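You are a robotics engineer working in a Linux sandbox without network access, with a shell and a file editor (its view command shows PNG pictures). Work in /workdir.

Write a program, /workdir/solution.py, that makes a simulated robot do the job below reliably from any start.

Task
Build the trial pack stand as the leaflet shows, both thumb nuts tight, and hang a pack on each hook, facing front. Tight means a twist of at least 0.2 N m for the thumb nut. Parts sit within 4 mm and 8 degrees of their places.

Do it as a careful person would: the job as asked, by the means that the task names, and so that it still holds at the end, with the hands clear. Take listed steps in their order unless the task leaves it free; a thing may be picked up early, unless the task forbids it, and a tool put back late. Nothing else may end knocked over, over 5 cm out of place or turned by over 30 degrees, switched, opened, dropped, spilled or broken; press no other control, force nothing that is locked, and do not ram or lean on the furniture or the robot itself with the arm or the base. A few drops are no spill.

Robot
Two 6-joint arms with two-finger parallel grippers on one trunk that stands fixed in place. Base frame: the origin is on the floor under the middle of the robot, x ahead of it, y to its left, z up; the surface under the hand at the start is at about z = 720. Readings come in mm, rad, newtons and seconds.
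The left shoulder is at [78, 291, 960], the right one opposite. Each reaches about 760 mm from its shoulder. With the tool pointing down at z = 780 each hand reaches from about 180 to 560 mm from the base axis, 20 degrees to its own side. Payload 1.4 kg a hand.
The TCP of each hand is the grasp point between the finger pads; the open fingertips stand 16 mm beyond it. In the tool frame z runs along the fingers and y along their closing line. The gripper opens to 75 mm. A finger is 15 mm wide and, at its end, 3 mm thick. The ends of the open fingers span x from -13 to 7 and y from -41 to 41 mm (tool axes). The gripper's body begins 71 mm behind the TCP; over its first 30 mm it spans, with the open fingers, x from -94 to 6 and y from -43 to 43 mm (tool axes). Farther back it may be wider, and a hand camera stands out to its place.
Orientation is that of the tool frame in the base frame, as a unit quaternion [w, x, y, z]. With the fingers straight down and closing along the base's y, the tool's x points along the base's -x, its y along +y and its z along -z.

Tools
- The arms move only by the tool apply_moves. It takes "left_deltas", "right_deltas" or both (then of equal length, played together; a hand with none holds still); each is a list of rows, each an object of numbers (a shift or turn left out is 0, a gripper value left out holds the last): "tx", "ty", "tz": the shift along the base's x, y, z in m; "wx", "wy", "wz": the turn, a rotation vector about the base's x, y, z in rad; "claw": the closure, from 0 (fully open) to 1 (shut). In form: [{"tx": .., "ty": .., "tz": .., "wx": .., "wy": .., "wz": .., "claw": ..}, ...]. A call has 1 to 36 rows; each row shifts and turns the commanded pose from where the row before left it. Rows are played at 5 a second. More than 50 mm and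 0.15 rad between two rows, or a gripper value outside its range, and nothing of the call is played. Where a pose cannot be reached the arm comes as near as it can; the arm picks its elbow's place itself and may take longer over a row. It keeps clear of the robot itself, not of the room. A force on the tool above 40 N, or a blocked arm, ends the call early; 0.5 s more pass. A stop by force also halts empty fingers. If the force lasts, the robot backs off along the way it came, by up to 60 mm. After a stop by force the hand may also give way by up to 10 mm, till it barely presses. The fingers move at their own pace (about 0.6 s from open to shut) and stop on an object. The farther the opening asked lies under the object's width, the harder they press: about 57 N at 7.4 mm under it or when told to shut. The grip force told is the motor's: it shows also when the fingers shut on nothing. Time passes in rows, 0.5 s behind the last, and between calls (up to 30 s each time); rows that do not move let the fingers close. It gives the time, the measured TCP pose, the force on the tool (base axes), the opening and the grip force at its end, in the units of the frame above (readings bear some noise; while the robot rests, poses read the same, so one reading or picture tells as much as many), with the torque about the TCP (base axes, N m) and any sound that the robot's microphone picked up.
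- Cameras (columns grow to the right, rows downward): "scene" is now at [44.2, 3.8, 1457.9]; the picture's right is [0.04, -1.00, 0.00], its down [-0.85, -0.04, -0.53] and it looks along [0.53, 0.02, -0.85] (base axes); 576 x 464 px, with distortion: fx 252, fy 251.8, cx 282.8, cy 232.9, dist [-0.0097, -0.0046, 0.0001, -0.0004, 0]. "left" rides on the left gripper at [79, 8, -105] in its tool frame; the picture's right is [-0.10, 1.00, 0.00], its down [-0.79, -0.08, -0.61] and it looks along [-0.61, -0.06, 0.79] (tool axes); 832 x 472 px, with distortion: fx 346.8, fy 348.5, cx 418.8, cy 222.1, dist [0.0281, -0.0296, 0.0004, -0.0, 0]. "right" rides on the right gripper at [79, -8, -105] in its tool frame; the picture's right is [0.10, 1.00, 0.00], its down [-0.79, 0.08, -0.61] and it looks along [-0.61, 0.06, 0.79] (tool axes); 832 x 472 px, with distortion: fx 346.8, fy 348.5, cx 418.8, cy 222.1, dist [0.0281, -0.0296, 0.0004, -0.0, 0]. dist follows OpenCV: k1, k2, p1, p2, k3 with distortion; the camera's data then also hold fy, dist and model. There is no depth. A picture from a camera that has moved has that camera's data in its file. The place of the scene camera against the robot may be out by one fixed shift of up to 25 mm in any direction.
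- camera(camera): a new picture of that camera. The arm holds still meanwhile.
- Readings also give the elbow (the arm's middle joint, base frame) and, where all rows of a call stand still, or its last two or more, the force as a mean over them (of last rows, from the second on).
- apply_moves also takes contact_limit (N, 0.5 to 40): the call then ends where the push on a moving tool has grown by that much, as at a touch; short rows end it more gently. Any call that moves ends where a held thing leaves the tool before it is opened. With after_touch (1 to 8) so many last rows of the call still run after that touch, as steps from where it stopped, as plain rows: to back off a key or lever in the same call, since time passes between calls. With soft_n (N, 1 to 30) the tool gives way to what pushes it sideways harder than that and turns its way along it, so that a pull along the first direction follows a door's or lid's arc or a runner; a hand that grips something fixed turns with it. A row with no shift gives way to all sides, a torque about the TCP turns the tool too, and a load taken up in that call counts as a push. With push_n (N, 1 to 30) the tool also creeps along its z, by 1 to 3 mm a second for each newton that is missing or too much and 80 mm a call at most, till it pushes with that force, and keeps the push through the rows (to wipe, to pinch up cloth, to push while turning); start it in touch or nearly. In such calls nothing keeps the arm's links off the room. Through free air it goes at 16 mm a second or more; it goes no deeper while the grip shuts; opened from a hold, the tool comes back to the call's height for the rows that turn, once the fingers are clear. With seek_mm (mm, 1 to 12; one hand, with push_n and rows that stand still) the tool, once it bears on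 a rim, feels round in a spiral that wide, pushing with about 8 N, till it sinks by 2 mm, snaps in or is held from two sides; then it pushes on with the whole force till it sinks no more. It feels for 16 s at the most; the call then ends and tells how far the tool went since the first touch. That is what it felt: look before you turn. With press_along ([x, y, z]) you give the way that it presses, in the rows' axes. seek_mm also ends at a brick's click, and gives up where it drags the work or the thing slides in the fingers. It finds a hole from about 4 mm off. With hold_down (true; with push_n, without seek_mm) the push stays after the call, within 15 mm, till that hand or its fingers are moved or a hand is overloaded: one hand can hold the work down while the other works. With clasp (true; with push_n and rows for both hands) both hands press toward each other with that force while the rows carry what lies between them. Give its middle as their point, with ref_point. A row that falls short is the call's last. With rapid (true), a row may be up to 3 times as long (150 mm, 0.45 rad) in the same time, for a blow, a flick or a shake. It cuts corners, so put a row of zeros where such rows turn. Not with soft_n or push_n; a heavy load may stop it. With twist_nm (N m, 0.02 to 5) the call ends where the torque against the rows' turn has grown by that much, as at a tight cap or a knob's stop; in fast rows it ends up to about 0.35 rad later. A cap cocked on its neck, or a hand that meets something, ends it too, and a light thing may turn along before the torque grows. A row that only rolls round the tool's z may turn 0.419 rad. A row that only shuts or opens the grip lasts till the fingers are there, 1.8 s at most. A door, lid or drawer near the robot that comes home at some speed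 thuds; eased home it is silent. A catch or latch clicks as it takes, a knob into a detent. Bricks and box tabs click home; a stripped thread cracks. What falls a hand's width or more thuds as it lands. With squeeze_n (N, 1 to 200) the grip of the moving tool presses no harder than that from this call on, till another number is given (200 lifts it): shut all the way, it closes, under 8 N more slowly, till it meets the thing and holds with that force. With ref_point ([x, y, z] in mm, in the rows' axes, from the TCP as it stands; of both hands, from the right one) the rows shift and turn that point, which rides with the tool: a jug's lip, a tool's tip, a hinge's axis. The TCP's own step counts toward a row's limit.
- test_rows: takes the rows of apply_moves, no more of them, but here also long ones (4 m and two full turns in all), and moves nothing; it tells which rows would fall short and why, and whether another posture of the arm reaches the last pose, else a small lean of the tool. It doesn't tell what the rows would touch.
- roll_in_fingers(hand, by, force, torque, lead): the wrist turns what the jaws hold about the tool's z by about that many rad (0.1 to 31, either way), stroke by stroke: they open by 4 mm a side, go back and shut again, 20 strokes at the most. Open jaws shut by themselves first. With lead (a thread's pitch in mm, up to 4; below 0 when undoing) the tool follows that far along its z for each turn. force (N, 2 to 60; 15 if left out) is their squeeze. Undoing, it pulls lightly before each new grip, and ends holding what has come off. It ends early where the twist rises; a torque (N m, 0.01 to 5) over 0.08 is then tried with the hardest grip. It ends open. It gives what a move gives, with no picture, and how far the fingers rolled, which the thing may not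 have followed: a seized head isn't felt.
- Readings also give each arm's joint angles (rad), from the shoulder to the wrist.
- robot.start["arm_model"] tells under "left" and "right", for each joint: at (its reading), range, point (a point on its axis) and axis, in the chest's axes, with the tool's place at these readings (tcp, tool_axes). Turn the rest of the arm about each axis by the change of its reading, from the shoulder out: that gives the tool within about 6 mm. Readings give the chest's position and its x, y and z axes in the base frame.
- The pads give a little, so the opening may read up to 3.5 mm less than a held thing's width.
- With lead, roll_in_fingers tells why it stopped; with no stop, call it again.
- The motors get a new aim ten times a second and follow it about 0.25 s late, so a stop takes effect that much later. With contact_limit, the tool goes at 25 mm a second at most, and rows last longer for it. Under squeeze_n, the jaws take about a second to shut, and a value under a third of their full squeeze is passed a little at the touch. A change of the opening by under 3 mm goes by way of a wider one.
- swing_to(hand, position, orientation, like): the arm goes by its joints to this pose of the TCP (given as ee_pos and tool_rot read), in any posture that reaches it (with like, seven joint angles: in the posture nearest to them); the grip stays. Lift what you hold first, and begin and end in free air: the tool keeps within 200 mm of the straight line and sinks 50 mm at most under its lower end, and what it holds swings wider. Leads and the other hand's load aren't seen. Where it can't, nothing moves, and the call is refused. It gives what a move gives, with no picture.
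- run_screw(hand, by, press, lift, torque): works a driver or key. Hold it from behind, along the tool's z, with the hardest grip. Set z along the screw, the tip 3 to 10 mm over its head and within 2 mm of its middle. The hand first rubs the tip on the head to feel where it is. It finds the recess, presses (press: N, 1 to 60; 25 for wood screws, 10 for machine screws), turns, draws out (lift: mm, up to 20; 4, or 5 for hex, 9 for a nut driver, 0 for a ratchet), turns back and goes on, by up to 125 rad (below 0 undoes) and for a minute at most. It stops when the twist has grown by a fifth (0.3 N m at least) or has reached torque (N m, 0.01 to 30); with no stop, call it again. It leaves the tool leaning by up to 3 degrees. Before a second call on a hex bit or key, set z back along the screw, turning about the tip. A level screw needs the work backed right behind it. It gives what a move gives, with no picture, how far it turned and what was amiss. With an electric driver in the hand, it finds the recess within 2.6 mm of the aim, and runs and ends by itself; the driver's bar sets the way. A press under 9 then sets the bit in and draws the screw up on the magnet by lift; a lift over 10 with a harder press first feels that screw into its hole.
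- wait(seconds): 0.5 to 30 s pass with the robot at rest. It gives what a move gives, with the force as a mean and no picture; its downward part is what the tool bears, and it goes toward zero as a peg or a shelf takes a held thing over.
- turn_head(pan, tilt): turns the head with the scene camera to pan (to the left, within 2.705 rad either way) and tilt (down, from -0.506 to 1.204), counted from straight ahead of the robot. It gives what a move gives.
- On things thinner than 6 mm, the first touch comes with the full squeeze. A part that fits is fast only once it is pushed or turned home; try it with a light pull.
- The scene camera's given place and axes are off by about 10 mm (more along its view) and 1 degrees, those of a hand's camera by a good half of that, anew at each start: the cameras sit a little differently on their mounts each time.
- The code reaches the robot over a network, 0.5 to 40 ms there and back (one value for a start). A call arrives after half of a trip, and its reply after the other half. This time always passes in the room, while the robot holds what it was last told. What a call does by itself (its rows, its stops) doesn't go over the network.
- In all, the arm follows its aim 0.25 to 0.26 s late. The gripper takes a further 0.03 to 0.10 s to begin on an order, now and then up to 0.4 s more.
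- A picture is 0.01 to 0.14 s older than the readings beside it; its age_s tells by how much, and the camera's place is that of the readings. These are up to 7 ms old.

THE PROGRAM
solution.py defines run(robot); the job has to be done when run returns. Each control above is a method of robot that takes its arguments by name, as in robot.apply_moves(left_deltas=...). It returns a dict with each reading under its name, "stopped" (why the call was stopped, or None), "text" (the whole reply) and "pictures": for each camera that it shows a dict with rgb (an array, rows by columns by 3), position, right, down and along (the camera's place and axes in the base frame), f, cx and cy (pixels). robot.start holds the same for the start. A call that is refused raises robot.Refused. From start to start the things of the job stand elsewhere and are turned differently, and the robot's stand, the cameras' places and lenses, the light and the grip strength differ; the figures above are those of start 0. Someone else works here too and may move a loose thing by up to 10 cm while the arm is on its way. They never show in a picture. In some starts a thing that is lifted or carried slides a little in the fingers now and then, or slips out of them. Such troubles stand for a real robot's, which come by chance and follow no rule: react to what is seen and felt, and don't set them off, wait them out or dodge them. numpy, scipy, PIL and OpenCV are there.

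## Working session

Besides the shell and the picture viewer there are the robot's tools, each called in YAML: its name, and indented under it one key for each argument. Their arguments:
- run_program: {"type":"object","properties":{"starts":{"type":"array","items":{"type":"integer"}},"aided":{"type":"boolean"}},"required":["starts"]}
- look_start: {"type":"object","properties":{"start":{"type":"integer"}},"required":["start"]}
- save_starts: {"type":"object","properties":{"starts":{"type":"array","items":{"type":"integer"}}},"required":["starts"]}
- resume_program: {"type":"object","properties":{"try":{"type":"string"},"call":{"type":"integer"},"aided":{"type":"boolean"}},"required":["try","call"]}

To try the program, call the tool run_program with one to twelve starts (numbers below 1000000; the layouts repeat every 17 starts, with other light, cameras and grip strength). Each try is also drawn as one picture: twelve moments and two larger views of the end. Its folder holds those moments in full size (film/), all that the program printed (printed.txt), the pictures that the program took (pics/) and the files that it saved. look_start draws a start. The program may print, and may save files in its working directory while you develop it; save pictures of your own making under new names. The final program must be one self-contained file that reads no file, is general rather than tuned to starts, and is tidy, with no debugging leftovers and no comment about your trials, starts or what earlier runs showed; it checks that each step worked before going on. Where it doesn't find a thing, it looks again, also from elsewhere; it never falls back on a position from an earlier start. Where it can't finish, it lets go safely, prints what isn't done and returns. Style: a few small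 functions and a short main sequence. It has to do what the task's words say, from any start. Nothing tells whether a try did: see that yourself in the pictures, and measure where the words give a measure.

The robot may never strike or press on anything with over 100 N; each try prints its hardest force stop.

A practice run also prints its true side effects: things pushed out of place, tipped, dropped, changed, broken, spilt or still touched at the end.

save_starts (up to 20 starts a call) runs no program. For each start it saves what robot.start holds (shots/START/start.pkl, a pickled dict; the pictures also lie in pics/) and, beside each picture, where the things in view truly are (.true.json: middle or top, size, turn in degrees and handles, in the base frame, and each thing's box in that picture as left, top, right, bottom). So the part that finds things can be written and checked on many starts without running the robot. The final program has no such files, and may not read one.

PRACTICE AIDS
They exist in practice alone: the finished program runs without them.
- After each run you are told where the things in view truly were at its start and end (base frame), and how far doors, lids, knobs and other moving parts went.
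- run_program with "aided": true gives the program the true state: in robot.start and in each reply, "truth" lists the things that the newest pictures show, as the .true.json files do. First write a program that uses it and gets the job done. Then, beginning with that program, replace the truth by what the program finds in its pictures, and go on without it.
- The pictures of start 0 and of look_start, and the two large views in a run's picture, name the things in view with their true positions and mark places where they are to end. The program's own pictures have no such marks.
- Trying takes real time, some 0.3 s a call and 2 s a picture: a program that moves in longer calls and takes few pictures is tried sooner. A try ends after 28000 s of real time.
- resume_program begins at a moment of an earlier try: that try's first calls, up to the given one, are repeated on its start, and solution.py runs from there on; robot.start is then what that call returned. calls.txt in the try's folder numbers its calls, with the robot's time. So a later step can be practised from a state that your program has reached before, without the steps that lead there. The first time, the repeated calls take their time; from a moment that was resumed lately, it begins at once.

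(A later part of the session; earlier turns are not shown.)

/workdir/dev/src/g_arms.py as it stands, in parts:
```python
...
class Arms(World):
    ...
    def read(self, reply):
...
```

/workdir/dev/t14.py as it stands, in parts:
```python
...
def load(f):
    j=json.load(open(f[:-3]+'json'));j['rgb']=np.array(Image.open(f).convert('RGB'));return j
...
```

```bash
cd /workdir/dev; ls /workdir/runs/066_start110 | grep -n "36[0-9]\|37[0-9]"; cat ovs.py; cat > m9.py <<'E'
import pickle,cv2,numpy as np
ims=[]
for r,n in (('066_start110',359),('066_start110',362),('066_start110',368),('066_start110',377)):
    d=pickle.load(open(f'/workdir/runs/{r}/raw_{n:04d}.pkl','rb'))
    ims.append(cv2.imdecode(d['pic']['rgb'],1)[...,::-1])
cv2.imwrite('/tmp/a.png',np.vstack([np.hstack(ims[:2]),np.hstack(ims[2:])]))
E
python3 m9.py
```

```text
92:ov_0362.jpg
93:ov_0368.jpg
94:ov_0371.jpg
95:ov_0374.jpg
96:ov_0377.jpg
283:raw_0362.pkl
284:raw_0368.pkl
285:raw_0371.pkl
286:raw_0374.pkl
287:raw_0377.pkl
import sys,cv2,numpy as np,glob
R=glob.glob(f'/workdir/runs/{sys.argv[1]}*')[0]
ims=[]
for a in sys.argv[2:]:
    p=a.split(':');im=cv2.imread(f'{R}/ov_{int(p[0]):04d}.jpg')
    if len(p)>1:
        x,y,s=map(float,p[1].split(','));w,h=416/s,354/s;x0=int(np.clip(x-w/2,0,832-w));y0=int(np.clip(y-h/2,0,472-h))
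        im=cv2.resize(im[y0:y0+int(h),x0:x0+int(w)],(416,354),interpolation=cv2.INTER_CUBIC)
    else: im=cv2.resize(im,(624,354),interpolation=cv2.INTER_AREA)
    cv2.putText(im,p[0],(3,14),0,.5,(0,255,255),1);ims.append(im)
rows=[[]]
for im in ims:
    if sum(i.shape[1] for i in rows[-1])+im.shape[1]>1250: rows.append([])
    rows[-1].append(im)
W=max(sum(i.shape[1] for i in r) for r in rows)
cv2.imwrite('/tmp/a.png',np.vstack([np.pad(np.hstack(r),((0,0),(0,W-sum(i.shape[1] for i in r)),(0,0))) for r in rows]))
```

View /tmp/a.png

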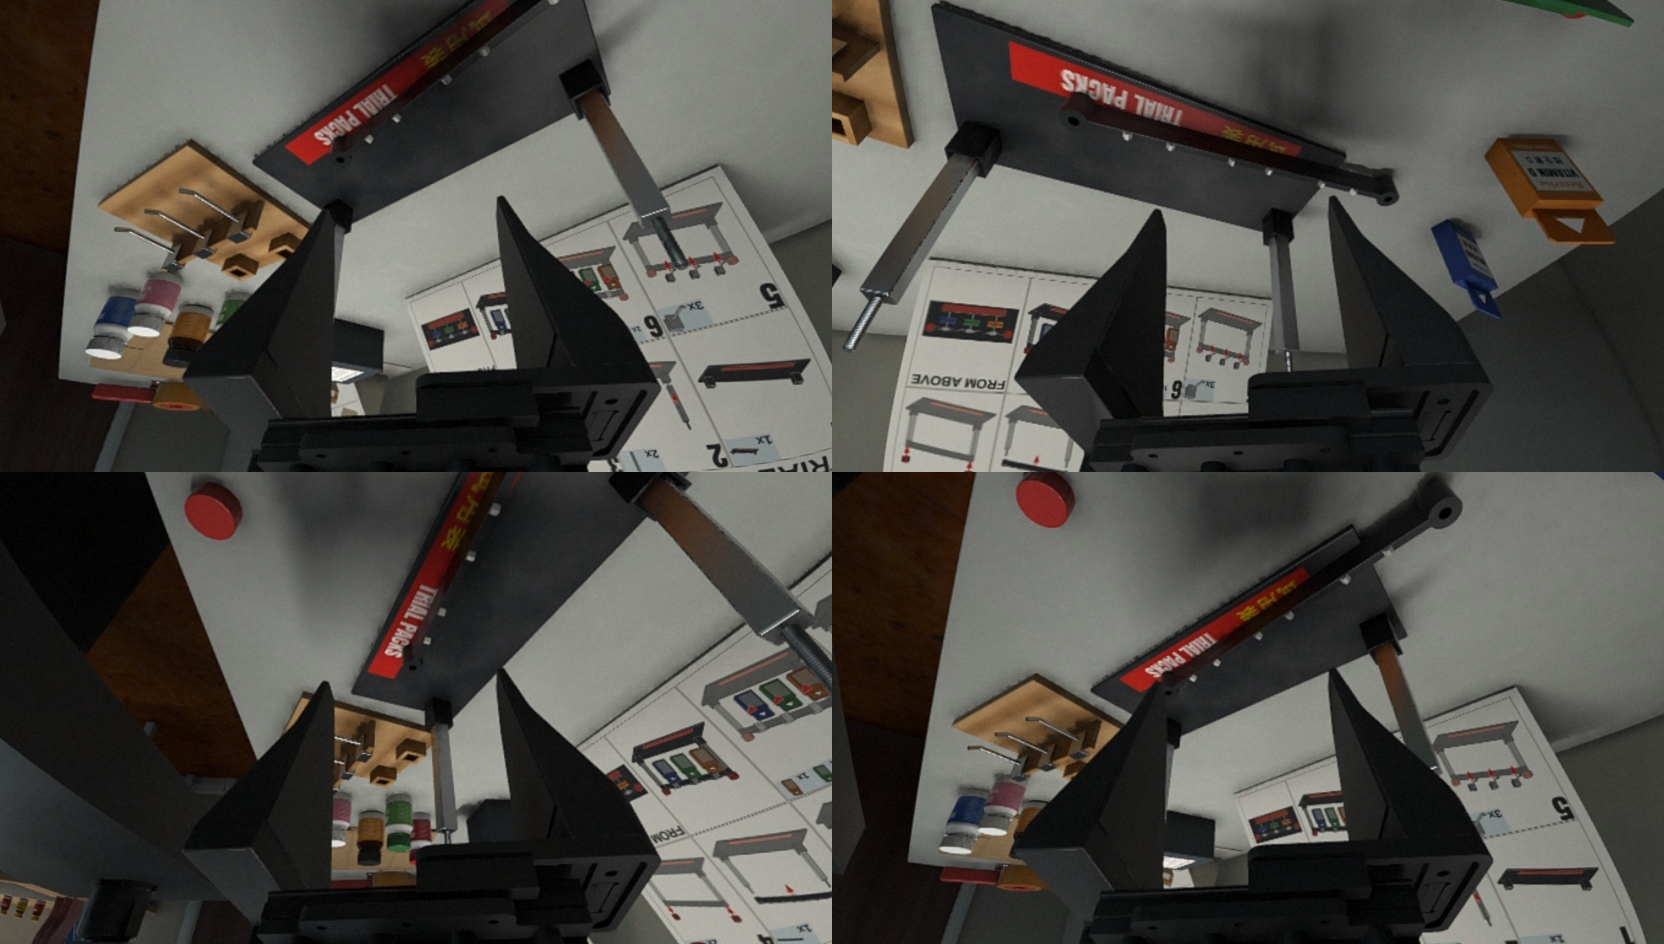

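```bash
cd /workdir/dev; for s in 112 118; do echo "=== $s"; cat /workdir/runs/066_start$s/printed.txt | cut -c1-150; n=$(grep -n "the bar has slipped" /workdir/runs/066_start$s/log.txt | head -1 | cut -d: -f1); sed -n "$((n-32)),$((n+14))p" /workdir/runs/066_start$s/log.txt | sed 's/  */ /g' | cut -c1-190; done; cat script.py
```

```text
=== 112
staged drop left post [414.4 -86.  840.9]
Setback: the arm was stopped: the held thing left the tool.
Setback: the arm was stopped: stopped in row 1 (left hand): the held thing left the tool; the commanded pose is now the measured one.
Setback: the left post is not where it was.
Setback: the arm was stopped: stopped in row 1 (left hand): the force on the tool passed its limit at 40 N (the readings are from after the stop); the
OK left post
OK right post
Setback: the bar has slipped out of the hand.
Setback: the arm was stopped: stopped in row 2 (left hand): the held thing left the tool; the commanded pose is now the measured one.
staged drop bar [ 409.8   39.7 1099.4]
Setback: the arm was stopped: the held thing left the tool.
Setback: the bar cannot be found.
Setback: the bar cannot be found.
Setback: the bar cannot be found.
Setback: there is no way to take the bar to its place.
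Setback: the bar cannot be found.
calls 1095 time 6943
==== checkpoint bar call 590
2086s #590 fit bar
2086s #590 keep_track
2086s #590 fetch bar
2086s #590 plan bar [ 0.2 0.1 42. ] 
2091s #590 grasp bar left grip(p0 w6 b7) [0. 0. 0.]
2091s #590 travel right [ 135.2 -506.7 1000. ]
 #592 apply r n25 [-279.1 -438.9 100.2 14.3 1.5 -67.2] [132.5, -517.5, 1002.5] F [1.3, -3.4, 1.4] w 34.2 Tz -0.09 0.0 
2097s #592 travel left [439. 344.9 804.9] 
 #595 apply l n24 [ -19. 275. -117.2 27.4 26.6 124.4] [439.8, 348.3, 807.4] F [-0.5, -0.7, 1.5] w 26.2 Tz -0.03 0.0 
 #596 left camera blup:82 barb:79 basb:51 orap:73 sup47
2110s #596 glide left [439. 345.1 766.9]
 #597 apply l n1 [ 0.3 -0.3 -19.6 0.3 -0. 0.3] {'contact_limit': 22} [440.0, 347.8, 788.0] F [0.2, -0.4, 1.9] w 26.2 Tz -0.06 0.1 
 #598 apply l n1 [ 0.6 -0.2 -19.9 0.5 -0.1 0.6] {'contact_limit': 22} [440.3, 346.5, 768.6] F [0.3, 0.8, 2.2] w 26.2 Tz 0.0 0.0 
 -> 1.2
 #599 left camera blup:80 barb:66 orap:71 basb:88 sup81
2120s #599 glide left [439.1 345.1 739.9]
 #600 apply l n1 [ -0.1 -0. -13.9 -0. 0.1 -0.1] {'contact_limit': 22} [440.2, 345.6, 755.3] F [-0.1, 0.2, 1.6] w 26.2 Tz -0.02 0.0 
 #601 apply l n1 [ 0. 0.9 -14.4 -0. 0.2 -0.4] {'contact_limit': 22} [440.1, 346.8, 740.1] F [0.5, 0.6, 2.0] w 26.2 Tz -0.02 0.2 
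 #602 apply l n1 [ 0.1 -0.2 0.5 -0. 0.2 -0.4] {'contact_limit': 22} [440.7, 347.0, 739.3] F [-2.5, 0.7, 0.5] w 26.2 Tz 0.06 0.0 
 #603 apply l n1 [-0.3 -0.3 1.1 -0.2 -0.1 -0. ] {'contact_limit': 22} [440.5, 346.1, 739.3] F [3.3, 0.0, -1.3] w 26.2 Tz 0.0 0.2 
 #604 apply l n1 [-0.2 0.3 1.1 -0.2 -0.1 0.1] {'contact_limit': 22} [440.0, 346.0, 739.8] F [-0.5, 0.7, -3.0] w 26.2 Tz 0.01 0.0 
 #605 apply l n1 [ 0.2 0.4 0.7 -0.1 -0.3 0.1] {'contact_limit': 22} [439.4, 347.0, 740.8] F [2.5, -0.5, -2.2] w 26.2 Tz 0.01 0.1 
 #606 apply l n1 [ 0.6 -0.3 0. -0.2 0. 0. ] {'contact_limit': 22} [439.9, 346.7, 741.1] F [7.6, 0.8, -2.7] w 26.2 Tz -0.02 0.0 
 -> 0.63
 #607 apply l n2 [0. 0. 0. 0. 0. 0.] {'squeeze_n': 200} [440.1, 346.6, 741.3] F [-1.3, -0.7, 0.6] w 5.2 Tz 0.03 51.9 
2126s #607 glide left [438.8 345.2 785.3]
 #608 apply l n1 [-0.2 -0. 15. -0. 0. 0. ] [440.8, 346.8, 755.0] F [0.1, 0.3, -4.4] w 5.2 Tz 0.02 52.2 
 #609 apply l n1 [-0.9 -0.2 16.3 -0. 0.2 -0.1] [440.4, 346.9, 769.6] F [0.6, -0.4, -5.0] w 5.2 Tz 0.05 52.3 
 #610 apply l n1 [-0.5 -0.3 16.7 -0. 0.1 -0.1] [439.6, 347.1, 787.7] F [1.1, 0.3, -2.7] w 0.0 Tz -0.03 37.8 
 -> 1.62
2129s #610 check_load left
 !! check_load the bar has slipped out of the hand
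==== checkpoint setback call 610
2129s #610 recover
==== checkpoint bar call 610
2129s #610 fit bar
2129s #610 examine base
2129s #610 travel left [417.1 105.7 875.9] 
 #612 apply l n26 [ -25.9 -244.7 91.1 -11.1 -14.4 -126.9] [440.3, 347.2, 792.7] F [2.2, 0.3, 1.4] w 0.0 Tz 0.04 37.0 stopped in row 2 (left hand): the held thing left the tool; the commanded
 !! travel the arm was stopped: stopped in row 2 (left hand): the held thing left the tool; the commanded pose is now the measured one
==== checkpoint setback call 612
2130s #612 recover
==== checkpoint bar call 612
2130s #612 fit bar
2130s #612 examine base
2130s #612 travel left [400.1 108. 875.9] 
=== 118
Setback: the bar has slipped out of the hand.
Setback: the arm was stopped: stopped in row 2 (left hand): the held thing left the tool; the commanded pose is now the measured one.
OK left post
staged drop right post [ 490.4 -213.   829.1]
Setback: the arm was stopped: the held thing left the tool.
OK right post
staged drop bar [479.7 342.5 883.9]
Setback: the arm was stopped: the held thing left the tool.
staged drop bar [443.9  56.2 960.8]
Setback: the arm was stopped: the held thing left the tool.
OK bar
staged drop first hook [465.7  28.9 984. ]
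Setback: the arm was stopped: the held thing left the tool.
Setback: there is no way to take the first hook to its place.
Setback: there is no way to take the first hook to its place.
Setback: there is no way to take the first hook to its place.
Setback: there is no way to take the first hook to its place.
Setback: there is no way to take the first hook to its place.
Setback: there is no way to take the first hook to its place.
Setback: there is no way to take the first hook to its place.
calls 540 time 2909
199s #36 base_way
218s #36 put_aside bar
218s #36 plan bar [0. 0. 0.] 
221s #36 grasp bar left grip(p10 w6 b7) [0. 0. 0.]
221s #36 travel left [320.6 91.4 804. ] 
 #39 apply l n16 [ 19.1 -173.6 -51.3 4. 3.5 -68.3] [323.8, 95.2, 803.1] F [-0.7, 0.9, 2.1] w 26.0 Tz 0.07 0.0 
 #40 left camera basb:82 barb:81 holh:92 secn:92 sup78
231s #40 glide left [321. 85. 766.6]
 #41 apply l n1 [ -1.6 -5. -18.2 -0.3 0.4 -0.7] {'contact_limit': 22} [321.3, 89.7, 784.5] F [-0.7, 0.6, 3.1] w 26.0 Tz -0.01 0.1 
 #42 apply l n1 [ -0.6 -4.4 -17.8 -0.2 0.4 -0.2] {'contact_limit': 22} [320.8, 85.2, 766.0] F [-3.5, 3.7, 2.5] w 26.0 Tz 0.0 0.0 
 -> 0.85
 #43 left camera basb:83 barb:81 secn:89 holh:- firn:86 sup75
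236s #43 glide left [321.4 80.2 740. ]
 #44 apply l n1 [ -0.3 -2.6 -12.6 -0.1 -0. -0. ] {'contact_limit': 22} [321.0, 82.7, 754.3] F [0.2, -0.1, 2.4] w 26.0 Tz -0.02 0.0 
 #45 apply l n1 [ -0.7 -2.5 -13.6 0. 0.1 0.2] {'contact_limit': 22} [319.6, 80.6, 740.5] F [-1.3, 2.6, 2.3] w 26.0 Tz -0.02 0.0 
 #46 apply l n1 [ 0.6 -0.2 0.1 -0.1 -0.1 0.1] {'contact_limit': 22} [319.6, 80.6, 740.6] F [-1.2, 2.6, 2.1] w 26.0 Tz -0.03 0.1 
 #47 apply l n1 [ 0.6 -0.2 -0. -0.1 -0.1 0.2] {'contact_limit': 22} [321.2, 80.4, 740.4] F [-1.1, 1.3, 2.2] w 26.0 Tz -0.04 0.1 
 #48 apply l n1 [-0.5 -0.1 0.1 0.1 0.1 -0.1] {'contact_limit': 22} [320.8, 79.9, 740.6] F [1.6, -0.3, 0.4] w 26.0 Tz -0.06 0.0 
 -> 0.76
 #49 apply l n2 [0. 0. 0. 0. 0. 0.] {'squeeze_n': 200} [320.6, 79.6, 741.0] F [-2.5, 3.4, 1.5] w 5.5 Tz -0.02 53.5 
239s #49 glide left [321.6 79.5 785.4]
 #50 apply l n1 [ 0. 0. 15. 0. -0. 0.] [320.9, 78.8, 754.3] F [2.6, -2.2, -3.6] w 5.5 Tz 0.05 52.9 
 #51 apply l n1 [-0.2 0.9 16.7 0.2 0. 0.1] [319.4, 80.9, 770.4] F [-0.9, 2.0, -2.5] w 5.5 Tz -0.06 53.5 
 #52 apply l n1 [ 1.4 -1.1 15.5 0. -0. 0. ] [321.5, 79.0, 786.0] F [2.6, -1.0, -5.1] w 5.5 Tz 0.01 52.8 
 -> 1.09
241s #52 check_load left
 #53 left camera basb:79 holh:85 barb:74 secn:91 sup80
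246s #53 plan bar [0. 0. 0.] 
249s #53 set_down left [470. 365. 720.] [470. 365. 720.]
249s #53 travel left [469.9 364.9 779.5]
 #55 apply l n29 [151.9 285.5 -4.6 1.5 -0.2 98.1] [474.1, 365.9, 785.9] F [-3.9, -0.3, 1.2] w 0.0 Tz -0.02 41.2 
258s #55 check_load left
 !! check_load the bar has slipped out of the hand
==== checkpoint setback call 55
258s #55 recover
258s #55 set_base
258s #55 examine base
259s #55 travel left [443. 112.9 876.4] 
 #57 apply l n12 [ -30.1 -252.8 91.3 -1.4 -5.2 -58.9] [474.2, 366.2, 789.3] F [1.6, 0.2, 1.4] w 0.0 Tz -0.01 40.8 stopped in row 2 (left hand): the held thing left the tool; the commanded po
 !! travel the arm was stopped: stopped in row 2 (left hand): the held thing left the tool; the commanded pose is now the measured one
==== checkpoint setback call 57
260s #57 recover
260s #57 set_base
260s #57 examine base
260s #57 travel left [393.7 40.6 854.7] 
 #59 apply l n11 [ -78.1 -325.4 65.4 5.8 -19.1 0. ] [392.7, 39.8, 852.5] F [-2.0, 3.7, -1.5] w 75.0 Tz -0.08 0.0 
 #60 left camera basb:86 blup:86 holh:88 orap:84 lefp:71 firh:81 barb:32 sup88
rng=np.random.default_rng(int(abs(robot.start['left_ee_pos'][0])*10+abs(robot.start['right_ee_pos'][1])*1000))
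drops=[str(rng.choice(POSTS)),'bar','bar','first hook','second hook'];log('DROPS',drops)
_f=Arms.follow;_p=Fitter.present;armed=[0]
def present(job,hand):
    armed[0]=1
    try: _p(job,hand)
    finally: armed[0]=0
def follow(job,hand,path,**o):
    name=job.held(hand)
    if name in drops and armed[0] and 'opening' in o:
        drops.remove(name);k=int(rng.integers(1,len(path)+1))
        _f(job,hand,path[:k]);log('STAGED DROP',name,job.pose(name)[:3,3]);print('staged drop',name,job.pose(name)[:3,3])
        job.jaws(hand,min(75,job.openings[hand]+22));job.jaws(hand,0)
        return 'the held thing left the tool'
    return _f(job,hand,path,**o)
Arms.follow=follow;Fitter.present=present
with suppress(Setback):
    for step in ('survey','take_stock','set_base','clear_stand'): checkpoint(job,step);job.persist(getattr(job,step))
    for name in POSTS+['bar']+HOOKS[:2]: job.persist(job.fit,name);print('OK',name)
```

```bash
cd /workdir; sed -n 2395,2554p solution.py; sed -n 1,30p solution.py; grep -n "#" solution.py | cut -c1-170
```

```text
        hand, hole = self.bring(name), Mate(name, (0, 0, 80), SEATS[name][0], ROD_TIP)
        for place in ((0, -14, 0), (0, -6, 0), (0, 4, -1.5), (0, 13, -5)):
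            self.lead(hand, hole, place)
            self.glance(hand, 0.3)
        if self.apart(hole)[1] < 7:
            raise Setback(f'the rod has missed the hole of the {name}')
        self.lead(hand, seated(name), (0, 0, 4), 1.5)
        self.lead(hand, seated(name), (0, 0, 0.5), 1.5)
        self.glance(hand, 0.3)
        self.release(hand, spread(1.5, 4, 1, 4, 3, 4))


# ---------------------------------------------------------------- the job

class Job(Fitter):
    """The steps of the leaflet, each checked and, if need be, tried again."""

    def __init__(self, robot):
        super().__init__(robot)
        self.grips, self.watched, self.tight = {}, None, set()
        self.base_places = []

    def set_base(self):
        """Brings the base to where both arms can work on it, after clearing its way."""
        self.find('base')
        for tolerance in (2, 2, 3, 4, 6, 9):
            self.keep_track()
            now = self.awkwardness(flat(self.pose('base')))
            strokes = self.base_way() if now > tolerance else None
            if strokes is None or now < self.awkwardness(strokes[-1][1][-1]) + tolerance:
                return
            self.clear_way([on_table(place) for _, way in strokes for place in way[1::2]])
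            all(self.drag_base(*stroke) for stroke in strokes)
        raise Setback('the base has not got to its place')

    def loose_parts(self):
        return [name for name in SEATS if name in self.parts and self.frames[name].parent in ('table', *SIDE)]

    def keep_track(self):
        """Looks for the loose parts that may not be in their places any more. Tells whether there were any."""
        astray = [name for name in self.loose_parts() if name not in self.sure and not any(map(self.held, SIDE))]
        for name in astray:
            self.attempt(self.find, name)
        return bool(astray)

    def clear_way(self, places):
        """Puts aside what lies where the base is going to pass."""
        self.base_places = places
        room = vacancy([(BASE.shape, place) for place in places])
        for name in self.loose_parts():
            if on_map(room, apply(self.pose(name), KINDS[name].shape.dots)).min() < 16 or name in map(self.held, SIDE):
                self.put_aside(name)
        self.base_places = []

    def clear_stand(self):
        """Puts aside what the stand would hem in as it grows."""
        self.keep_track()
        now = [(KINDS[name].shape, self.pose(name)) for name in TRAYS] + [(DECK, EYE)] + self.riders('base')
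        for name in self.loose_parts():
            if self.hardship(name, now + stand_before(name, self.pose('base'))) > self.hardship(name, now) + 1.5:
                self.attempt(self.put_aside, name)

    def done(self, name):
        if name not in self.parts or self.frames[name].parent != SEATS[name][0]:
            return False
        x, y, z, *angles = untwist(self.offset(name))
        if name in NUTS:
            return name in self.tight
        if name in PACKS:
            return abs(y) < 18 and max(abs(x), abs(z)) < 8 and norm(angles) < 20 * DEG and self.facing[name] > 0
        return -8 < z < 3 and max(abs(x), abs(y)) < (8 if name == 'bar' else 5) and norm(angles) < 8 * DEG

    def fit(self, name):
        self.find('base')
        if self.keep_track():
            self.clear_stand()
        if name not in map(self.held, SIDE):
            self.find(name)
        if not self.done(name):
            getattr(self, 'fit_' + name.split()[-1])(name)
        if not self.done(name) and not (self.examine(name) and self.done(name)):
            raise Setback(f'the {name} does not sit as it should')

    def recover(self):
        """Gets the hands clear after a setback; a held part is drawn out of its seat but kept."""
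        self.watched = None
        for hand in sorted(SIDE, key=lambda hand: bool(self.held(hand))):
            with suppress(Setback):
                name = self.held(hand)
                if name:
                    self.check_load(hand)
                    if norm(self.offset(name)[:3, 3]) < norm(ENTRIES[name][:3, 3]):
                        self.glide(hand, self.tool_for(hand, self.seat(name) @ ENTRIES[name]), leg=12, rounds=1)
            if not self.held(hand):
                if self.clearance(self.bodies(hand), self.pose(hand), self.obstacles(hand)) < 15:
                    self.jaws(hand, min(75, self.openings[hand] + 14), squeeze_n=200)
                    self.withdraw(hand, 40)
                self.give_way(hand)

    def attempt(self, step, *arguments):
        """Does a step that the job may get on without."""
        try:
            step(*arguments)
        except (Setback, self.robot.Refused):
            self.recover()

    def change_grips(self):
        """Puts down what the hands hold, to take it in another way."""
        for hand in filter(self.held, SIDE):
            self.mishaps[self.held(hand), self.grips[hand].pitch] += 1
            self.unload(hand)

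    def persist(self, step, *arguments):
        """Does a step, with some new tries after setbacks."""
        for self.setbacks in range(8):
            try:
                return step(*arguments)
            except (Setback, self.robot.Refused) as setback:
                print(f'Setback: {setback}.')
                self.sure -= {'base', *arguments}
                self.recover()
                if isinstance(setback, Hemmed) and self.setbacks:
                    self.attempt(self.make_room, setback.name)
                if self.setbacks in (2, 5):
                    self.attempt(self.change_grips)
        raise Setback('too many setbacks')

    def inspect(self):
        """Looks at the stand from the front; a pack that does not hang there any more is to be hung anew."""
        stand = self.pose('bar') @ shift(0, -30, -30)
        self.park('right')
        sight = stand[:3, :3] @ (0, 0.85, -0.5)
        seen = self.peer('left', stand[:3, 3], lambda rays: -5 * rays @ sight, backs=(120, 170))
        for name in PACKS:
            if name not in (seen or ()) and not self.examine(name):
                self.lose(name)

    def finish(self):
        """Empties the hands, gets them clear and tells how things stand."""
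        for hand in SIDE:
            for step in (self.unload, self.park):
                with suppress(Setback):
                    self.persist(step, hand)
        left_over = [name for name in SEATS if not self.done(name)]
        print(f'Not done: {", ".join(left_over)}.' if left_over else 'The stand is built and the packs hang on it.')


def run(robot):
    job = Job(robot)
    with suppress(Setback):
        for step in (job.survey, job.take_stock, job.set_base, job.clear_stand):
            job.persist(step)
        for name in SEATS:
            job.persist(job.fit, name)
        job.persist(job.inspect)
        for name in PACKS:
            job.persist(job.fit, name)
    job.finish()


"""Builds the trial pack stand and hangs the three packs on it.

Every part has a wire model. The models are matched to the edges in the pictures, and one Kalman
filter keeps the places of the parts together with the errors of the arms and the cameras.
Lengths are in mm; poses are 4 x 4 matrices. A part's x runs to the right as seen from its front,
its y to its rear and its z up.
"""
from collections import Counter, namedtuple
from contextlib import suppress
from copy import deepcopy
from functools import lru_cache
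from itertools import cycle, islice, product, takewhile

import cv2
import numpy as np
from numpy.linalg import inv, norm, solve
from scipy.spatial import ConvexHull

DEG = np.pi / 180
TABLE = 720.0
SIDE = {'left': 1, 'right': -1}
EYE = np.eye(4)
DOWN = np.diag([-1.0, 1, -1, 1])
CHANCE = np.random.default_rng(0)


class Setback(Exception):
    """A step did not work out; it may be tried again."""


43:# ---------------------------------------------------------------- poses
119:# ---------------------------------------------------------------- models
374:# ---------------------------------------------------------------- pictures
566:# ---------------------------------------------------------------- what is known
651:# ---------------------------------------------------------------- the arms' geometry
656:# Balls that fill an arm: the link (3 is the tool), the middle in its frame and the radius.
751:# ---------------------------------------------------------------- the parts
764:# What tells the two sides of a part apart: the turn that swaps them, the way the front faces, two sets of points on it,
765:# and a ratio of their brightness that is over one in front and under one behind. A pack has its name at mid height
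766:# in front and a bar code low down behind; a nut has a plain top and a hole below.
871:# ---------------------------------------------------------------- seeing the table
1182:# ---------------------------------------------------------------- moving the arms
1435:# ---------------------------------------------------------------- looking for things
1662:# ---------------------------------------------------------------- planning
1669:# One move of a part: where it is to lie, the pose to let it go in, and whether that is the end of its way.
1910:# ---------------------------------------------------------------- taking and leaving things
2090:# ---------------------------------------------------------------- fitting parts together
2102:# A point of a held part, the point of another part that it has to meet, and how the held part leans meanwhile.
2407:# ---------------------------------------------------------------- the job
```

```bash
cd /workdir/dev; sed -n 374,565p ../solution.py; grep -n "^BAR\|def bar_\|BAR =" -A14 src/e_parts.py | head -70; ls -t t*.py | head -3; cat lib.py; cat $(ls -t t1*.py | head -1); nproc
```

```text
# ---------------------------------------------------------------- pictures

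class View:
    """A picture with its lens. Points are given in the camera's frame."""

    def __init__(self, picture, camera):
        self.camera, self.hands = camera, None
        self.focal = np.array([picture['f'], picture.get('fy', picture['f'])])
        self.centre = np.array([picture['cx'], picture['cy']])
        self.lens = np.array(picture.get('dist', np.zeros(5)), float)
        left, _, right = np.linalg.svd(np.c_[picture['right'], picture['down'], picture['along']])
        self.told = shift(*picture['position'])
        self.told[:3, :3] = left @ right
        image = cv2.GaussianBlur(picture['rgb'].astype(np.float32), (0, 0), 0.7)
        self.size = np.array(image.shape[1::-1])
        pixels = image[::4, ::4].reshape(-1, 3)
        greys = pixels[pixels.min(1) > 0.7 * pixels.max(1)]
        bright = greys[np.argsort(greys.sum(1))[int(0.8 * len(greys)):int(0.97 * len(greys))]]
        self.image = image * (200 / np.median(bright, 0))

    def project(self, points):
        flat = points[..., :2] / np.maximum(points[..., 2:], 1)
        x, y = flat[..., 0], flat[..., 1]
        square_radius = np.minimum(x * x + y * y, 2.2)
        k1, k2, p1, p2 = self.lens[:4]
        scale = 1 + square_radius * (k1 + k2 * square_radius) + 2 * p1 * y + 2 * p2 * x
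        bent = np.stack([x * scale + p2 * square_radius, y * scale + p1 * square_radius], -1)
        return bent * self.focal + self.centre

    def inside(self, points):
        pixels = self.project(points)
        return (points[..., 2] > 20) & (pixels > 4).all(-1) & (pixels < self.size - 5).all(-1)

    def across(self, points, along):
        """The pixels of edge points and the directions across their edges."""
        pixels = self.project(points)
        return pixels, unit(self.project(points + 0.1 * along) - pixels)[..., ::-1] * [-1, 1]

    def lookup(self, layer, pixels):
        pixels = np.clip(pixels.round(), 0, self.size - 1).astype(int)
        return layer[pixels[..., 1], pixels[..., 0]]

    @lru_cache(4)
    def colours(self, glare=False):
        """For each pixel and each of COLOURS whether it has that colour, or one that glare may have washed out."""
        hue, strength, value = cv2.split(cv2.cvtColor(self.image, cv2.COLOR_RGB2HSV))
        washed_out = glare & (strength > 0.09) & (value > 110)
        vivid, deep = (washed_out | (strength > least) & (value > 30) for least in (0.28, 0.36))
        hats = [cv2.morphologyEx(value, kind, np.ones((11, 11))) for kind in (cv2.MORPH_TOPHAT, cv2.MORPH_BLACKHAT)]
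        thin = cv2.dilate(np.maximum(*hats), np.ones((7, 7))) > 28
        return np.dstack([vivid & ((hue < 15) | (hue > 335)), vivid & (hue >= 15) & (hue < 50),
                          vivid & (hue > 85) & (hue < 175), deep & (hue > 195) & (hue < 255),
                          (strength < 0.3) & (value < 110), (strength < 0.22) & (value > 75), thin])

    @lru_cache(4)
    def edges(self, blur):
        """Edge strength with twice the edge's direction as a complex number, smeared over some pixels."""
        dx, dy = (cv2.Sobel(self.image, cv2.CV_32F, *order) / 4 for order in ((1, 0), (0, 1)))
        tensor = ((dx + 1j * dy) ** 2).mean(2)
        tensor /= np.abs(tensor) + 14 ** 2
        parts = [cv2.GaussianBlur(part, (0, 0), blur) for part in (tensor.real, tensor.imag)]
        return (parts[0] + 1j * parts[1]) * max(1, 0.8 * blur)

    def nearest_edges(self, pixels, normals, reach, contrast):
        """For each pixel the offset along its normal to the likeliest edge, and that edge's strength."""
        offsets = np.arange(-int(reach) - 2, int(reach) + 3)
        grid = (pixels[:, None, None] + offsets[:, None, None] * normals[:, None, None]
                + np.array([-2, -1, 0, 1, 2])[:, None] * (normals[:, ::-1] * [1, -1])[:, None, None])
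        samples = cv2.remap(self.image, grid.reshape(len(pixels), -1, 2).astype(np.float32), None,
                            cv2.INTER_LINEAR, borderMode=cv2.BORDER_REPLICATE)
        profile = samples.reshape(grid.shape[:3] + (3,)).mean(2)
        slope = norm(profile[:, 2:] - profile[:, :-2], axis=2) / np.sqrt(3)
        middle, light = slope[:, 1:-1], np.minimum(1, (profile[:, 2:-2].mean(2) + 15) / 150)
        peaks = (middle > slope[:, :-2]) & (middle >= slope[:, 2:])
        strength = peaks * middle ** 2 / (middle ** 2 + light * contrast ** 2)
        best = (strength * np.exp(-(offsets[2:-2] / reach) ** 2)).argmax(1)
        rows = np.arange(len(best))
        before, peak, after = slope[rows, best], slope[rows, best + 1], slope[rows, best + 2]
        fine = np.clip(0.5 * (before - after) / np.minimum(before - 2 * peak + after, -1e-6), -0.5, 0.5)
        return offsets[2:-2][best] + fine, strength[rows, best]

    def visible(self, shape, pose, screens):
        """The edge points and spots of a shape that are in the picture and not behind any screen."""
        chosen = []
        for indices, points in zip(shape.facing(inv(pose)[:3, 3]), (shape.points, shape.spots)):
            points = apply(pose, points[indices])
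            keep = self.inside(points)
            for other, back, grown in screens:
                keep[keep] = ~other.hides(back[:3, 3], apply(back, points[keep]), grown)
            chosen.append(indices[keep])
        return chosen


class Fit:
    """The pose of a shape in a camera's frame, drawn onto the picture's edges from a first guess."""

    def __init__(self, view, shape, expected, cov, chosen, pose, reaches):
        self.view, self.shape, self.chosen, self.pose = view, shape, chosen, pose
        prior = inv(cov)
        for reach in reaches:
            self.improve(prior, untwist(inv(expected) @ self.pose), reach)
        offset = untwist(inv(expected) @ self.pose)
        self.surprise = offset @ prior @ offset
        self.merit = (self.score + self.key_score) / 2 - 0.004 * self.surprise

    def rates(self):
        """Pixels, normals and how far each edge point moves along its normal with the pose."""
        local = self.shape.points[self.chosen]
        points = apply(self.pose, local)
        pixels, normals = self.view.across(points, self.shape.along[self.chosen] @ self.pose[:3, :3].T)
        pull = normals * self.view.focal / points[:, 2:]
        pull = np.c_[pull, -(pull * points[:, :2]).sum(1) / points[:, 2]] @ self.pose[:3, :3]
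        return pixels, normals, np.c_[pull, np.cross(local, pull)]

    def improve(self, prior, offset, reach):
        pixels, normals, rates = self.rates()
        wanted, strength = self.view.nearest_edges(pixels, normals, reach, self.shape.contrast)
        alone = uncrowded(pixels, normals) if reach < 5 else np.ones(len(pixels))
        step = np.zeros(6)
        for width in np.maximum(0.6, 0.5 * reach * 0.75 ** np.arange(6)):
            miss = rates @ step - wanted
            weights = alone * np.maximum(0, strength - 0.15) / (1 + (miss / width) ** 2) ** 2 / max(1.3, 2 * width) ** 2
            self.information, self.slope = rates.T @ (rates * weights[:, None]), rates.T @ (weights * miss)
            change = -solve(self.information + prior, self.slope + prior @ (offset + step))
            step += change
        self.slope += self.information @ change
        self.pose = self.pose @ twist(step)
        matches = strength * np.exp(-0.4 * (rates @ step - wanted) ** 2)
        self.pixels, self.matches, self.weights = pixels, matches, alone
        leverage = (rates * solve(rates.T @ rates + prior, rates.T).T).sum(1)
        self.score, self.key_score = np.average(matches, weights=alone), np.average(matches, weights=alone * leverage)
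        pulls = alone[:, None] * unit(rates[:, :3]) ** 2
        self.support = (matches @ pulls + 1) / (pulls.sum(0) + 2)


def uncrowded(pixels, normals):
    """Low weights for edges so close to a parallel one that the picture blurs them into one."""
    apart = pixels[None] - pixels[:, None]
    across = np.abs((apart * normals[:, None]).sum(2))
    crowded = (across > 0.8) & (across < 3.5) & ((apart ** 2).sum(2) < 50) & (np.abs(normals @ normals.T) > 0.97)
    return np.where(crowded.any(1), 0.2, 1.0)


def best_fit(view, shape, expected, cov, screens):
    """The best of several fits begun within the uncertainty, or None if too little is in view."""
    chosen = view.visible(shape, expected, screens)[0]
    if len(chosen) < 14:
        return None
    fit = Fit(view, shape, expected, cov, chosen[::1 + len(chosen) // 120], expected, [2])
    rates = fit.rates()[2]
    doubt = np.sqrt(np.percentile(((rates @ cov) * rates).sum(1), 95))
    reaches = [reach for reach in (24, 13, 7, 4, 2.5) if reach < 2.5 * doubt + 4.1]
    for start in [np.zeros(6), *CHANCE.multivariate_normal(np.zeros(6), 1.5 * cov, int(min(60, 3 * doubt)))]:
        skipped = CHANCE.integers(2) * (doubt > 4)
        other = Fit(view, shape, expected, cov, fit.chosen, expected @ twist(start), reaches[skipped:])
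        fit = max(fit, other, key=lambda candidate: candidate.merit)
        if fit.merit > 0.8 and len(chosen) > 60 and shape.radius > 100:
            break
    chosen = view.visible(shape, fit.pose, screens)[0]
    return Fit(view, shape, expected, cov, chosen, fit.pose, [3, 2, 2]) if len(chosen) >= 14 else None


def search_tile(view, back, shape, places, rest, screens, colours):
    """Scores a shape resting at these places at every yaw; gives the best pose for each place."""
    centre = places.mean(0)
    blur = float(np.clip(round(3.5 * view.focal[0] / norm(apply(back, centre))), 1.5, 6))
    offsets = ((places - centre) @ back[:3, :3].T)[:, None]
    yaws = np.arange(0, 360, 5 if shape.radius > 70 else 360 if shape.radius < 25 and abs(rest[2, 2]) > 0.9 else 10)
    scores = np.ones((len(yaws), len(places)))
    for yaw, score in zip(yaws, scores):
        pose = back @ shift(*centre) @ rz(yaw) @ rest
        edges, spots = shape.facing(inv(pose)[:3, 3], 90)
        if len(spots):
            pixels = view.project(apply(pose, shape.spots[spots]) + offsets)
            votes = view.lookup(colours, pixels)[:, np.arange(len(spots)), shape.colours[spots]]
            score *= share(votes, view.lookup(screens, pixels))
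            score *= score > 0.5
        if score.any():
            points = apply(pose, shape.points[edges])
            normals = view.across(points, shape.along[edges] @ pose[:3, :3].T)[1] @ [1, -1j]
            pixels = view.project(points + offsets[score > 0])
            votes = np.clip((view.lookup(view.edges(blur), pixels) * normals ** 2).real, -0.2, 0.7) / 0.7
            score[score > 0] *= share(votes, view.lookup(screens, pixels))
    return [(column.max(), shift(*place) @ rz(yaws[column.argmax()]) @ rest)
            for place, column in zip(places, scores.T) if column.max() > 0.2]


def share(votes, unseen):
    """The mean vote of each row; what cannot be seen counts as a weak vote."""
    return np.where(unseen, 0.35, votes).mean(1)


56:def bar_grips():
57-    for yaw, along, pitch in product((0, 180), (-80, -37, 0, 37, 80), range(-30, 41, 10)):
58-        eye_in_view = along == -80 and 10 <= pitch <= 30
59-        yield Grip(apply(rz(yaw), (along, 0, 13)), rz(yaw), 6, pitch, 7, abs(pitch) / 60 + abs(along) / 60, eye_in_view)
60-    for yaw, along, pitch in product((0, 180), (-103, -37, 0, 37, 103), (-30, 0, 30)):
61-        yield Grip((along, 0, 16), rz(yaw), 6, pitch, 12, 6, False, 14)
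62-        yield Grip((along, 0, 8), rz(yaw) @ rx(180), 6, pitch, 9, 2, False, 14)
63-        for roll in (-90, 90):
64-            yield Grip((along, 0, 10), rz(yaw) @ rx(roll), 20, pitch, 14, 2, False, 9)
65-
66-
67-def nut_grips():
68-    for yaw, pitch in product(range(0, 360, 15), range(-40, 41, 10)):
69-        yield Grip((0, 0, 10), rz(yaw), 27, pitch, 9 + abs(pitch) / 12, abs(pitch) / 20, pitch == 0)
70-    for yaw, pitch, roll in product(range(0, 360, 15), (-20, 0), (-16, 16)):
--
114:BAR = Kind(bar_shape(), 'dark', [rx(roll) for roll in (0, 90, -90, 153, -153, 180)], bar_grips(), [EYE, rz(180)],
115-           leans=[rx(32), rx(-32)], height=BAR_HEIGHT)
116-NUT = Kind(nut_shape(), 'red', [EYE, rx(90), rx(180)], nut_grips(), [rz(yaw) for yaw in range(0, 360, 15)],
117-           leans=[rx(18), rx(-18)], wedged=[rx(30), rx(60)], height=NUT_HEIGHT, face=CROWN)
118-HOOK = Kind(hook_shape(), 'thin', [rx(7), ry(90) @ rz(4), ry(-90) @ rz(-4), ry(180) @ rx(-9), rx(-90)], hook_grips(),
119-            leans=[rx(16), rx(-16), ry(22), ry(-22)], wedged=[rx(42)])
120-POSTS, NUTS = ['left post', 'right post'], ['first nut', 'second nut']
121-HOOKS, PACKS = ['first hook', 'second hook', 'third hook'], ['orange pack', 'green pack', 'blue pack']
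122-KINDS = {'base': BASE, 'holder': HOLDER, 'bar': BAR, **dict.fromkeys(NUTS, NUT),
123-         **{name: pack_kind(name.split()[0]) for name in PACKS},
124-         **dict.fromkeys(POSTS, POST), **dict.fromkeys(HOOKS, HOOK)}
125-IN_HOLDER = {**{name: shift(x, 60, 10) for name, x in zip(POSTS, (-40, 40))},
126-             **{name: shift(x, -5, 45) @ rx(1) for name, x in zip(HOOKS, (-52, 0, 52))}}
127-DECK, ELBOW_ROOM = deck_shape(), elbow_room_shape()
128-
t17.py
tail.py
t16.py
import glob as _g,os as _o
_d=_o.path.dirname(_o.path.abspath(__file__))
for _f in sorted(_g.glob(_d+'/src/*.py')): exec(compile(open(_f).read(),_f,'exec'))
exec(open(_d+'/dbg.py').read())
def offline(f):
    import pickle
    n,d,fr,gr=pickle.load(open(f,'rb'));job=object.__new__(Job);job.__dict__.update(d);job.frames={};job.grips={};job.setbacks=0
    for k,(t,dd) in fr.items(): o=object.__new__(globals()[t]);o.__dict__.update(dd);job.frames[k]=o
    for h,dd in gr.items(): o=object.__new__(Grip);o.__dict__.update(dd);job.grips[h]=o
    job.base_places=[];job.__dict__.setdefault('fallen',set(HOOKS))
    job.__dict__.setdefault('lost',set());job.__dict__.setdefault('absences',Counter());job.__dict__.setdefault('mishaps',Counter());job.facing={**dict.fromkeys(KINDS,1.0),**d.get('facing',{})};job.__dict__.setdefault('touched',set())
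    if 'inland' not in d: job.inland=depth_in(job.table)-40
    return job
def raw(run,n):
    d=pickle.load(open(glob.glob(f'/workdir/runs/{run}*')[0]+f'/raw_{n:04d}.pkl','rb'));job=object.__new__(Job);job.frames={}
    for k,(t,dd) in d.pop('frames').items(): o=object.__new__(globals()[t]);o.__dict__.update(dd);job.frames[k]=o
    job.fallen=set(HOOKS);job.facing=dict.fromkeys(KINDS,1.0);job.__dict__.update(d);d['pic']['rgb']=cv2.imdecode(d['pic']['rgb'],1);job.view=View(d['pic'],d['camera']);return job
def scat(panels,f='/tmp/a.png',S=420):
    ims=[]
    for x,y,c,t in panels:
        im=np.full((S,S,3),255,np.uint8);x,y,c=map(np.asarray,(x,y,c));n=lambda v:(v-v.min())/(np.ptp(v)+1e-9)
        col=cv2.applyColorMap((n(c)*255).astype(np.uint8)[:,None],cv2.COLORMAP_JET)[:,0]
        for k in range(6):
            u=int(40+k/5*(S-60));cv2.line(im,(u,20),(u,S-40),(220,)*3);cv2.line(im,(40,S-u),(S-20,S-u),(220,)*3)
            cv2.putText(im,f'{x.min()+k/5*np.ptp(x):.0f}',(u-12,S-22),0,.4,0);cv2.putText(im,f'{y.min()+k/5*np.ptp(y):.0f}',(2,S-u+4),0,.4,0)
        for a,b,k in zip(n(x),n(y),col): cv2.circle(im,(int(40+a*(S-60)),int(S-40-b*(S-60))),2,k.tolist(),-1)
        cv2.putText(im,f'{t} c:{c.min():.0f}..{c.max():.0f}',(40,14),0,.45,0);ims.append(im)
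    cv2.imwrite(f,np.hstack(ims))
from lib import *
job=offline('/workdir/runs/065_start104/ck_0916.pkl');name='third hook';job.setbacks=1
ob=job.obstacles(name,*SIDE);bodies=[(gripper_shape(0),EYE)]
print(apply(inv(job.pose('base')),apply(job.pose(name),HOOK.shape.centroid())),job.parts)
for way in job.shoves(name,ob)[:8]:
    c=Counter()
    for path,hand in product(job.finger_paths(name,way),SIDE):
        if job.strain(hand,path).max()>=5: c['strain']+=1;continue
        for i,tool in enumerate(path):
            if job.clearance(bodies,tool,[],3)<=1.5: c['table',i]+=1;break
            bad=[n for n in job.parts if n!=name and gap(bodies[0][0],tool,KINDS[n].shape,job.pose(n),3)<=1.5]
            if bad: c[bad[0],i]+=1;break
        else: c['arm']+=1
    print(way.round(),dict(c))
2
```

```bash
cd /workdir/dev; grep -n "def bar\|def crossbar" -A22 src/b_shapes.py; cat > m10.py <<'E'
import pickle,glob,re
for r in sorted(glob.glob('/workdir/runs/066_start*')+glob.glob('/workdir/runs/065_start*')):
    L=open(r+'/log.txt').read().split('\n')
    on=False;n=0;out=[]
    for i,l in enumerate(L):
        m=re.search(r'#(\d+) locate bar',l)
        if m:
            n=int(m.group(1))
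            f=[g for g in sorted(glob.glob(r+'/raw_*.pkl')) if int(g[-8:-4])>n][:1]
            if f:
                d=pickle.load(open(f[0],'rb'));t=[t for t in d['truth'] if t['name']=='crossbar']
                out.append((n,t[0]['centre'],t[0].get('yaw'),t[0].get('tilt')) if t else (n,None))
    print(r[-12:],out[:4])
E
python3 m10.py
```

```text
146:def bar_shape():
147-    shape = Shape(4)
148-    shape.prism(box(-113.5, 113.5, -3, 3), 0, BAR_HEIGHT, seen='bottom top')
149-    shape.spacing = 1.8
150-    for x in (-SOCKET_X, SOCKET_X):
151-        shape.prism(disc(9, x), 0, BAR_HEIGHT)
152-        shape.outline(disc(3.5, x, corners=10), BAR_HEIGHT)
153-        shape.outline(disc(3.5, x, corners=10), 0, rx(180))
154-    for hook, side in product((-HOOK_PITCH, 0, HOOK_PITCH), (-14.5, 14.5)):
155-        stop = np.array([[-3, 0.1], [3, 0.1], [1.5, 3], [-1.5, 3]]) + [hook + side, BAR_HEIGHT]
156-        shape.prism(stop, -3, 3, rx(90), seen='sides')
157-    for frame, z in ((rx(90), 3), (rz(180) @ rx(90), 3)):
158-        shape.paint('dark', np.linspace(-105, 105, 8), [10], z, frame)
159-    shape.paint('dark', [-128, -100, -73, -37, 0, 37, 73, 100, 128], [0], BAR_HEIGHT)
160-    shape.paint('pale', [-100, -50, 0, 50, 100], [-24, 24], 0)
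161-    shape.paint('pale', [-148, 148], [0], 0)
162-    return shape.finish()
163-
164-
165-def nut_shape():
166-    shape = Shape(2)
167-    shape.prism(disc(13.5, corners=32), 0, NUT_HEIGHT)
168-    shape.outline(disc(3.2, corners=14), 0, rx(180))
065_start104 []
065_start105 []
065_start106 [(71, [481.0, 22.0, 739.0], -110.0, 0)]
065_start108 []
065_start109 []
065_start110 []
065_start114 []
065_start115 []
066_start104 [(394, [483.0, 102.0, 731.0], -87.0, 93), (491, [517.0, 30.0, 731.0], -111.0, 0)]
066_start105 [(332, [308.0, -182.0, 731.0], -85.0, 0), (379, [482.0, -33.0, 729.0], -90.0, 90), (434, [508.0, 2.0, 729.0], -90.0, 90)]
066_start106 [(473, [548.0, -82.0, 737.0], -126.0, 3), (520, [487.0, 10.0, 731.0], -112.0, 0)]
066_start108 [(318, [533.0, 360.0, 731.0], -13.0, 0), (383, [452.0, 222.0, 731.0], -2.0, 0)]
066_start109 [(505, [396.0, 109.0, 737.0], -104.0, 90), (562, [396.0, 109.0, 737.0], -104.0, 90), (617, [396.0, 109.0, 737.0], -104.0, 90), (698, [396.0, 109.0, 737.0], -104.0, 90)]
066_start110 [(359, [388.0, 143.0, 739.0], -100.0, 0), (399, [388.0, 143.0, 739.0], -100.0, 0), (463, [388.0, 143.0, 739.0], -100.0, 0), (510, [388.0, 143.0, 739.0], -100.0, 0)]
066_start111 [(386, [516.0, 218.0, 731.0], -65.0, 0), (459, [546.0, 138.0, 729.0], -125.0, 90)]
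066_start112 [(615, [440.0, 344.0, 731.0], 23.0, 0), (699, [419.0, 43.0, 855.0], -89.0, 7), (783, [412.0, 43.0, 855.0], -87.0, 7), (845, [412.0, 43.0, 855.0], -87.0, 7)]
066_start114 [(462, [555.0, -219.0, 748.0], 29.0, 98), (533, [555.0, -219.0, 748.0], 29.0, 98), (593, [555.0, -219.0, 748.0], 29.0, 98), (649, [555.0, -219.0, 748.0], 29.0, 98)]
066_start115 [(253, [520.0, 269.0, 731.0], -15.0, 0), (297, [531.0, 231.0, 731.0], -25.0, 0)]
066_start118 [(60, [475.0, 365.0, 731.0], 14.0, 0), (311, [481.0, 343.0, 731.0], 6.0, 0), (355, [471.0, 82.0, 731.0], -93.0, 96)]
066_start120 [(358, [365.0, 22.0, 739.0], -95.0, 0), (420, [365.0, 22.0, 739.0], -95.0, 0), (471, [365.0, 22.0, 739.0], -95.0, 0), (522, [365.0, 22.0, 739.0], -95.0, 0)]
```

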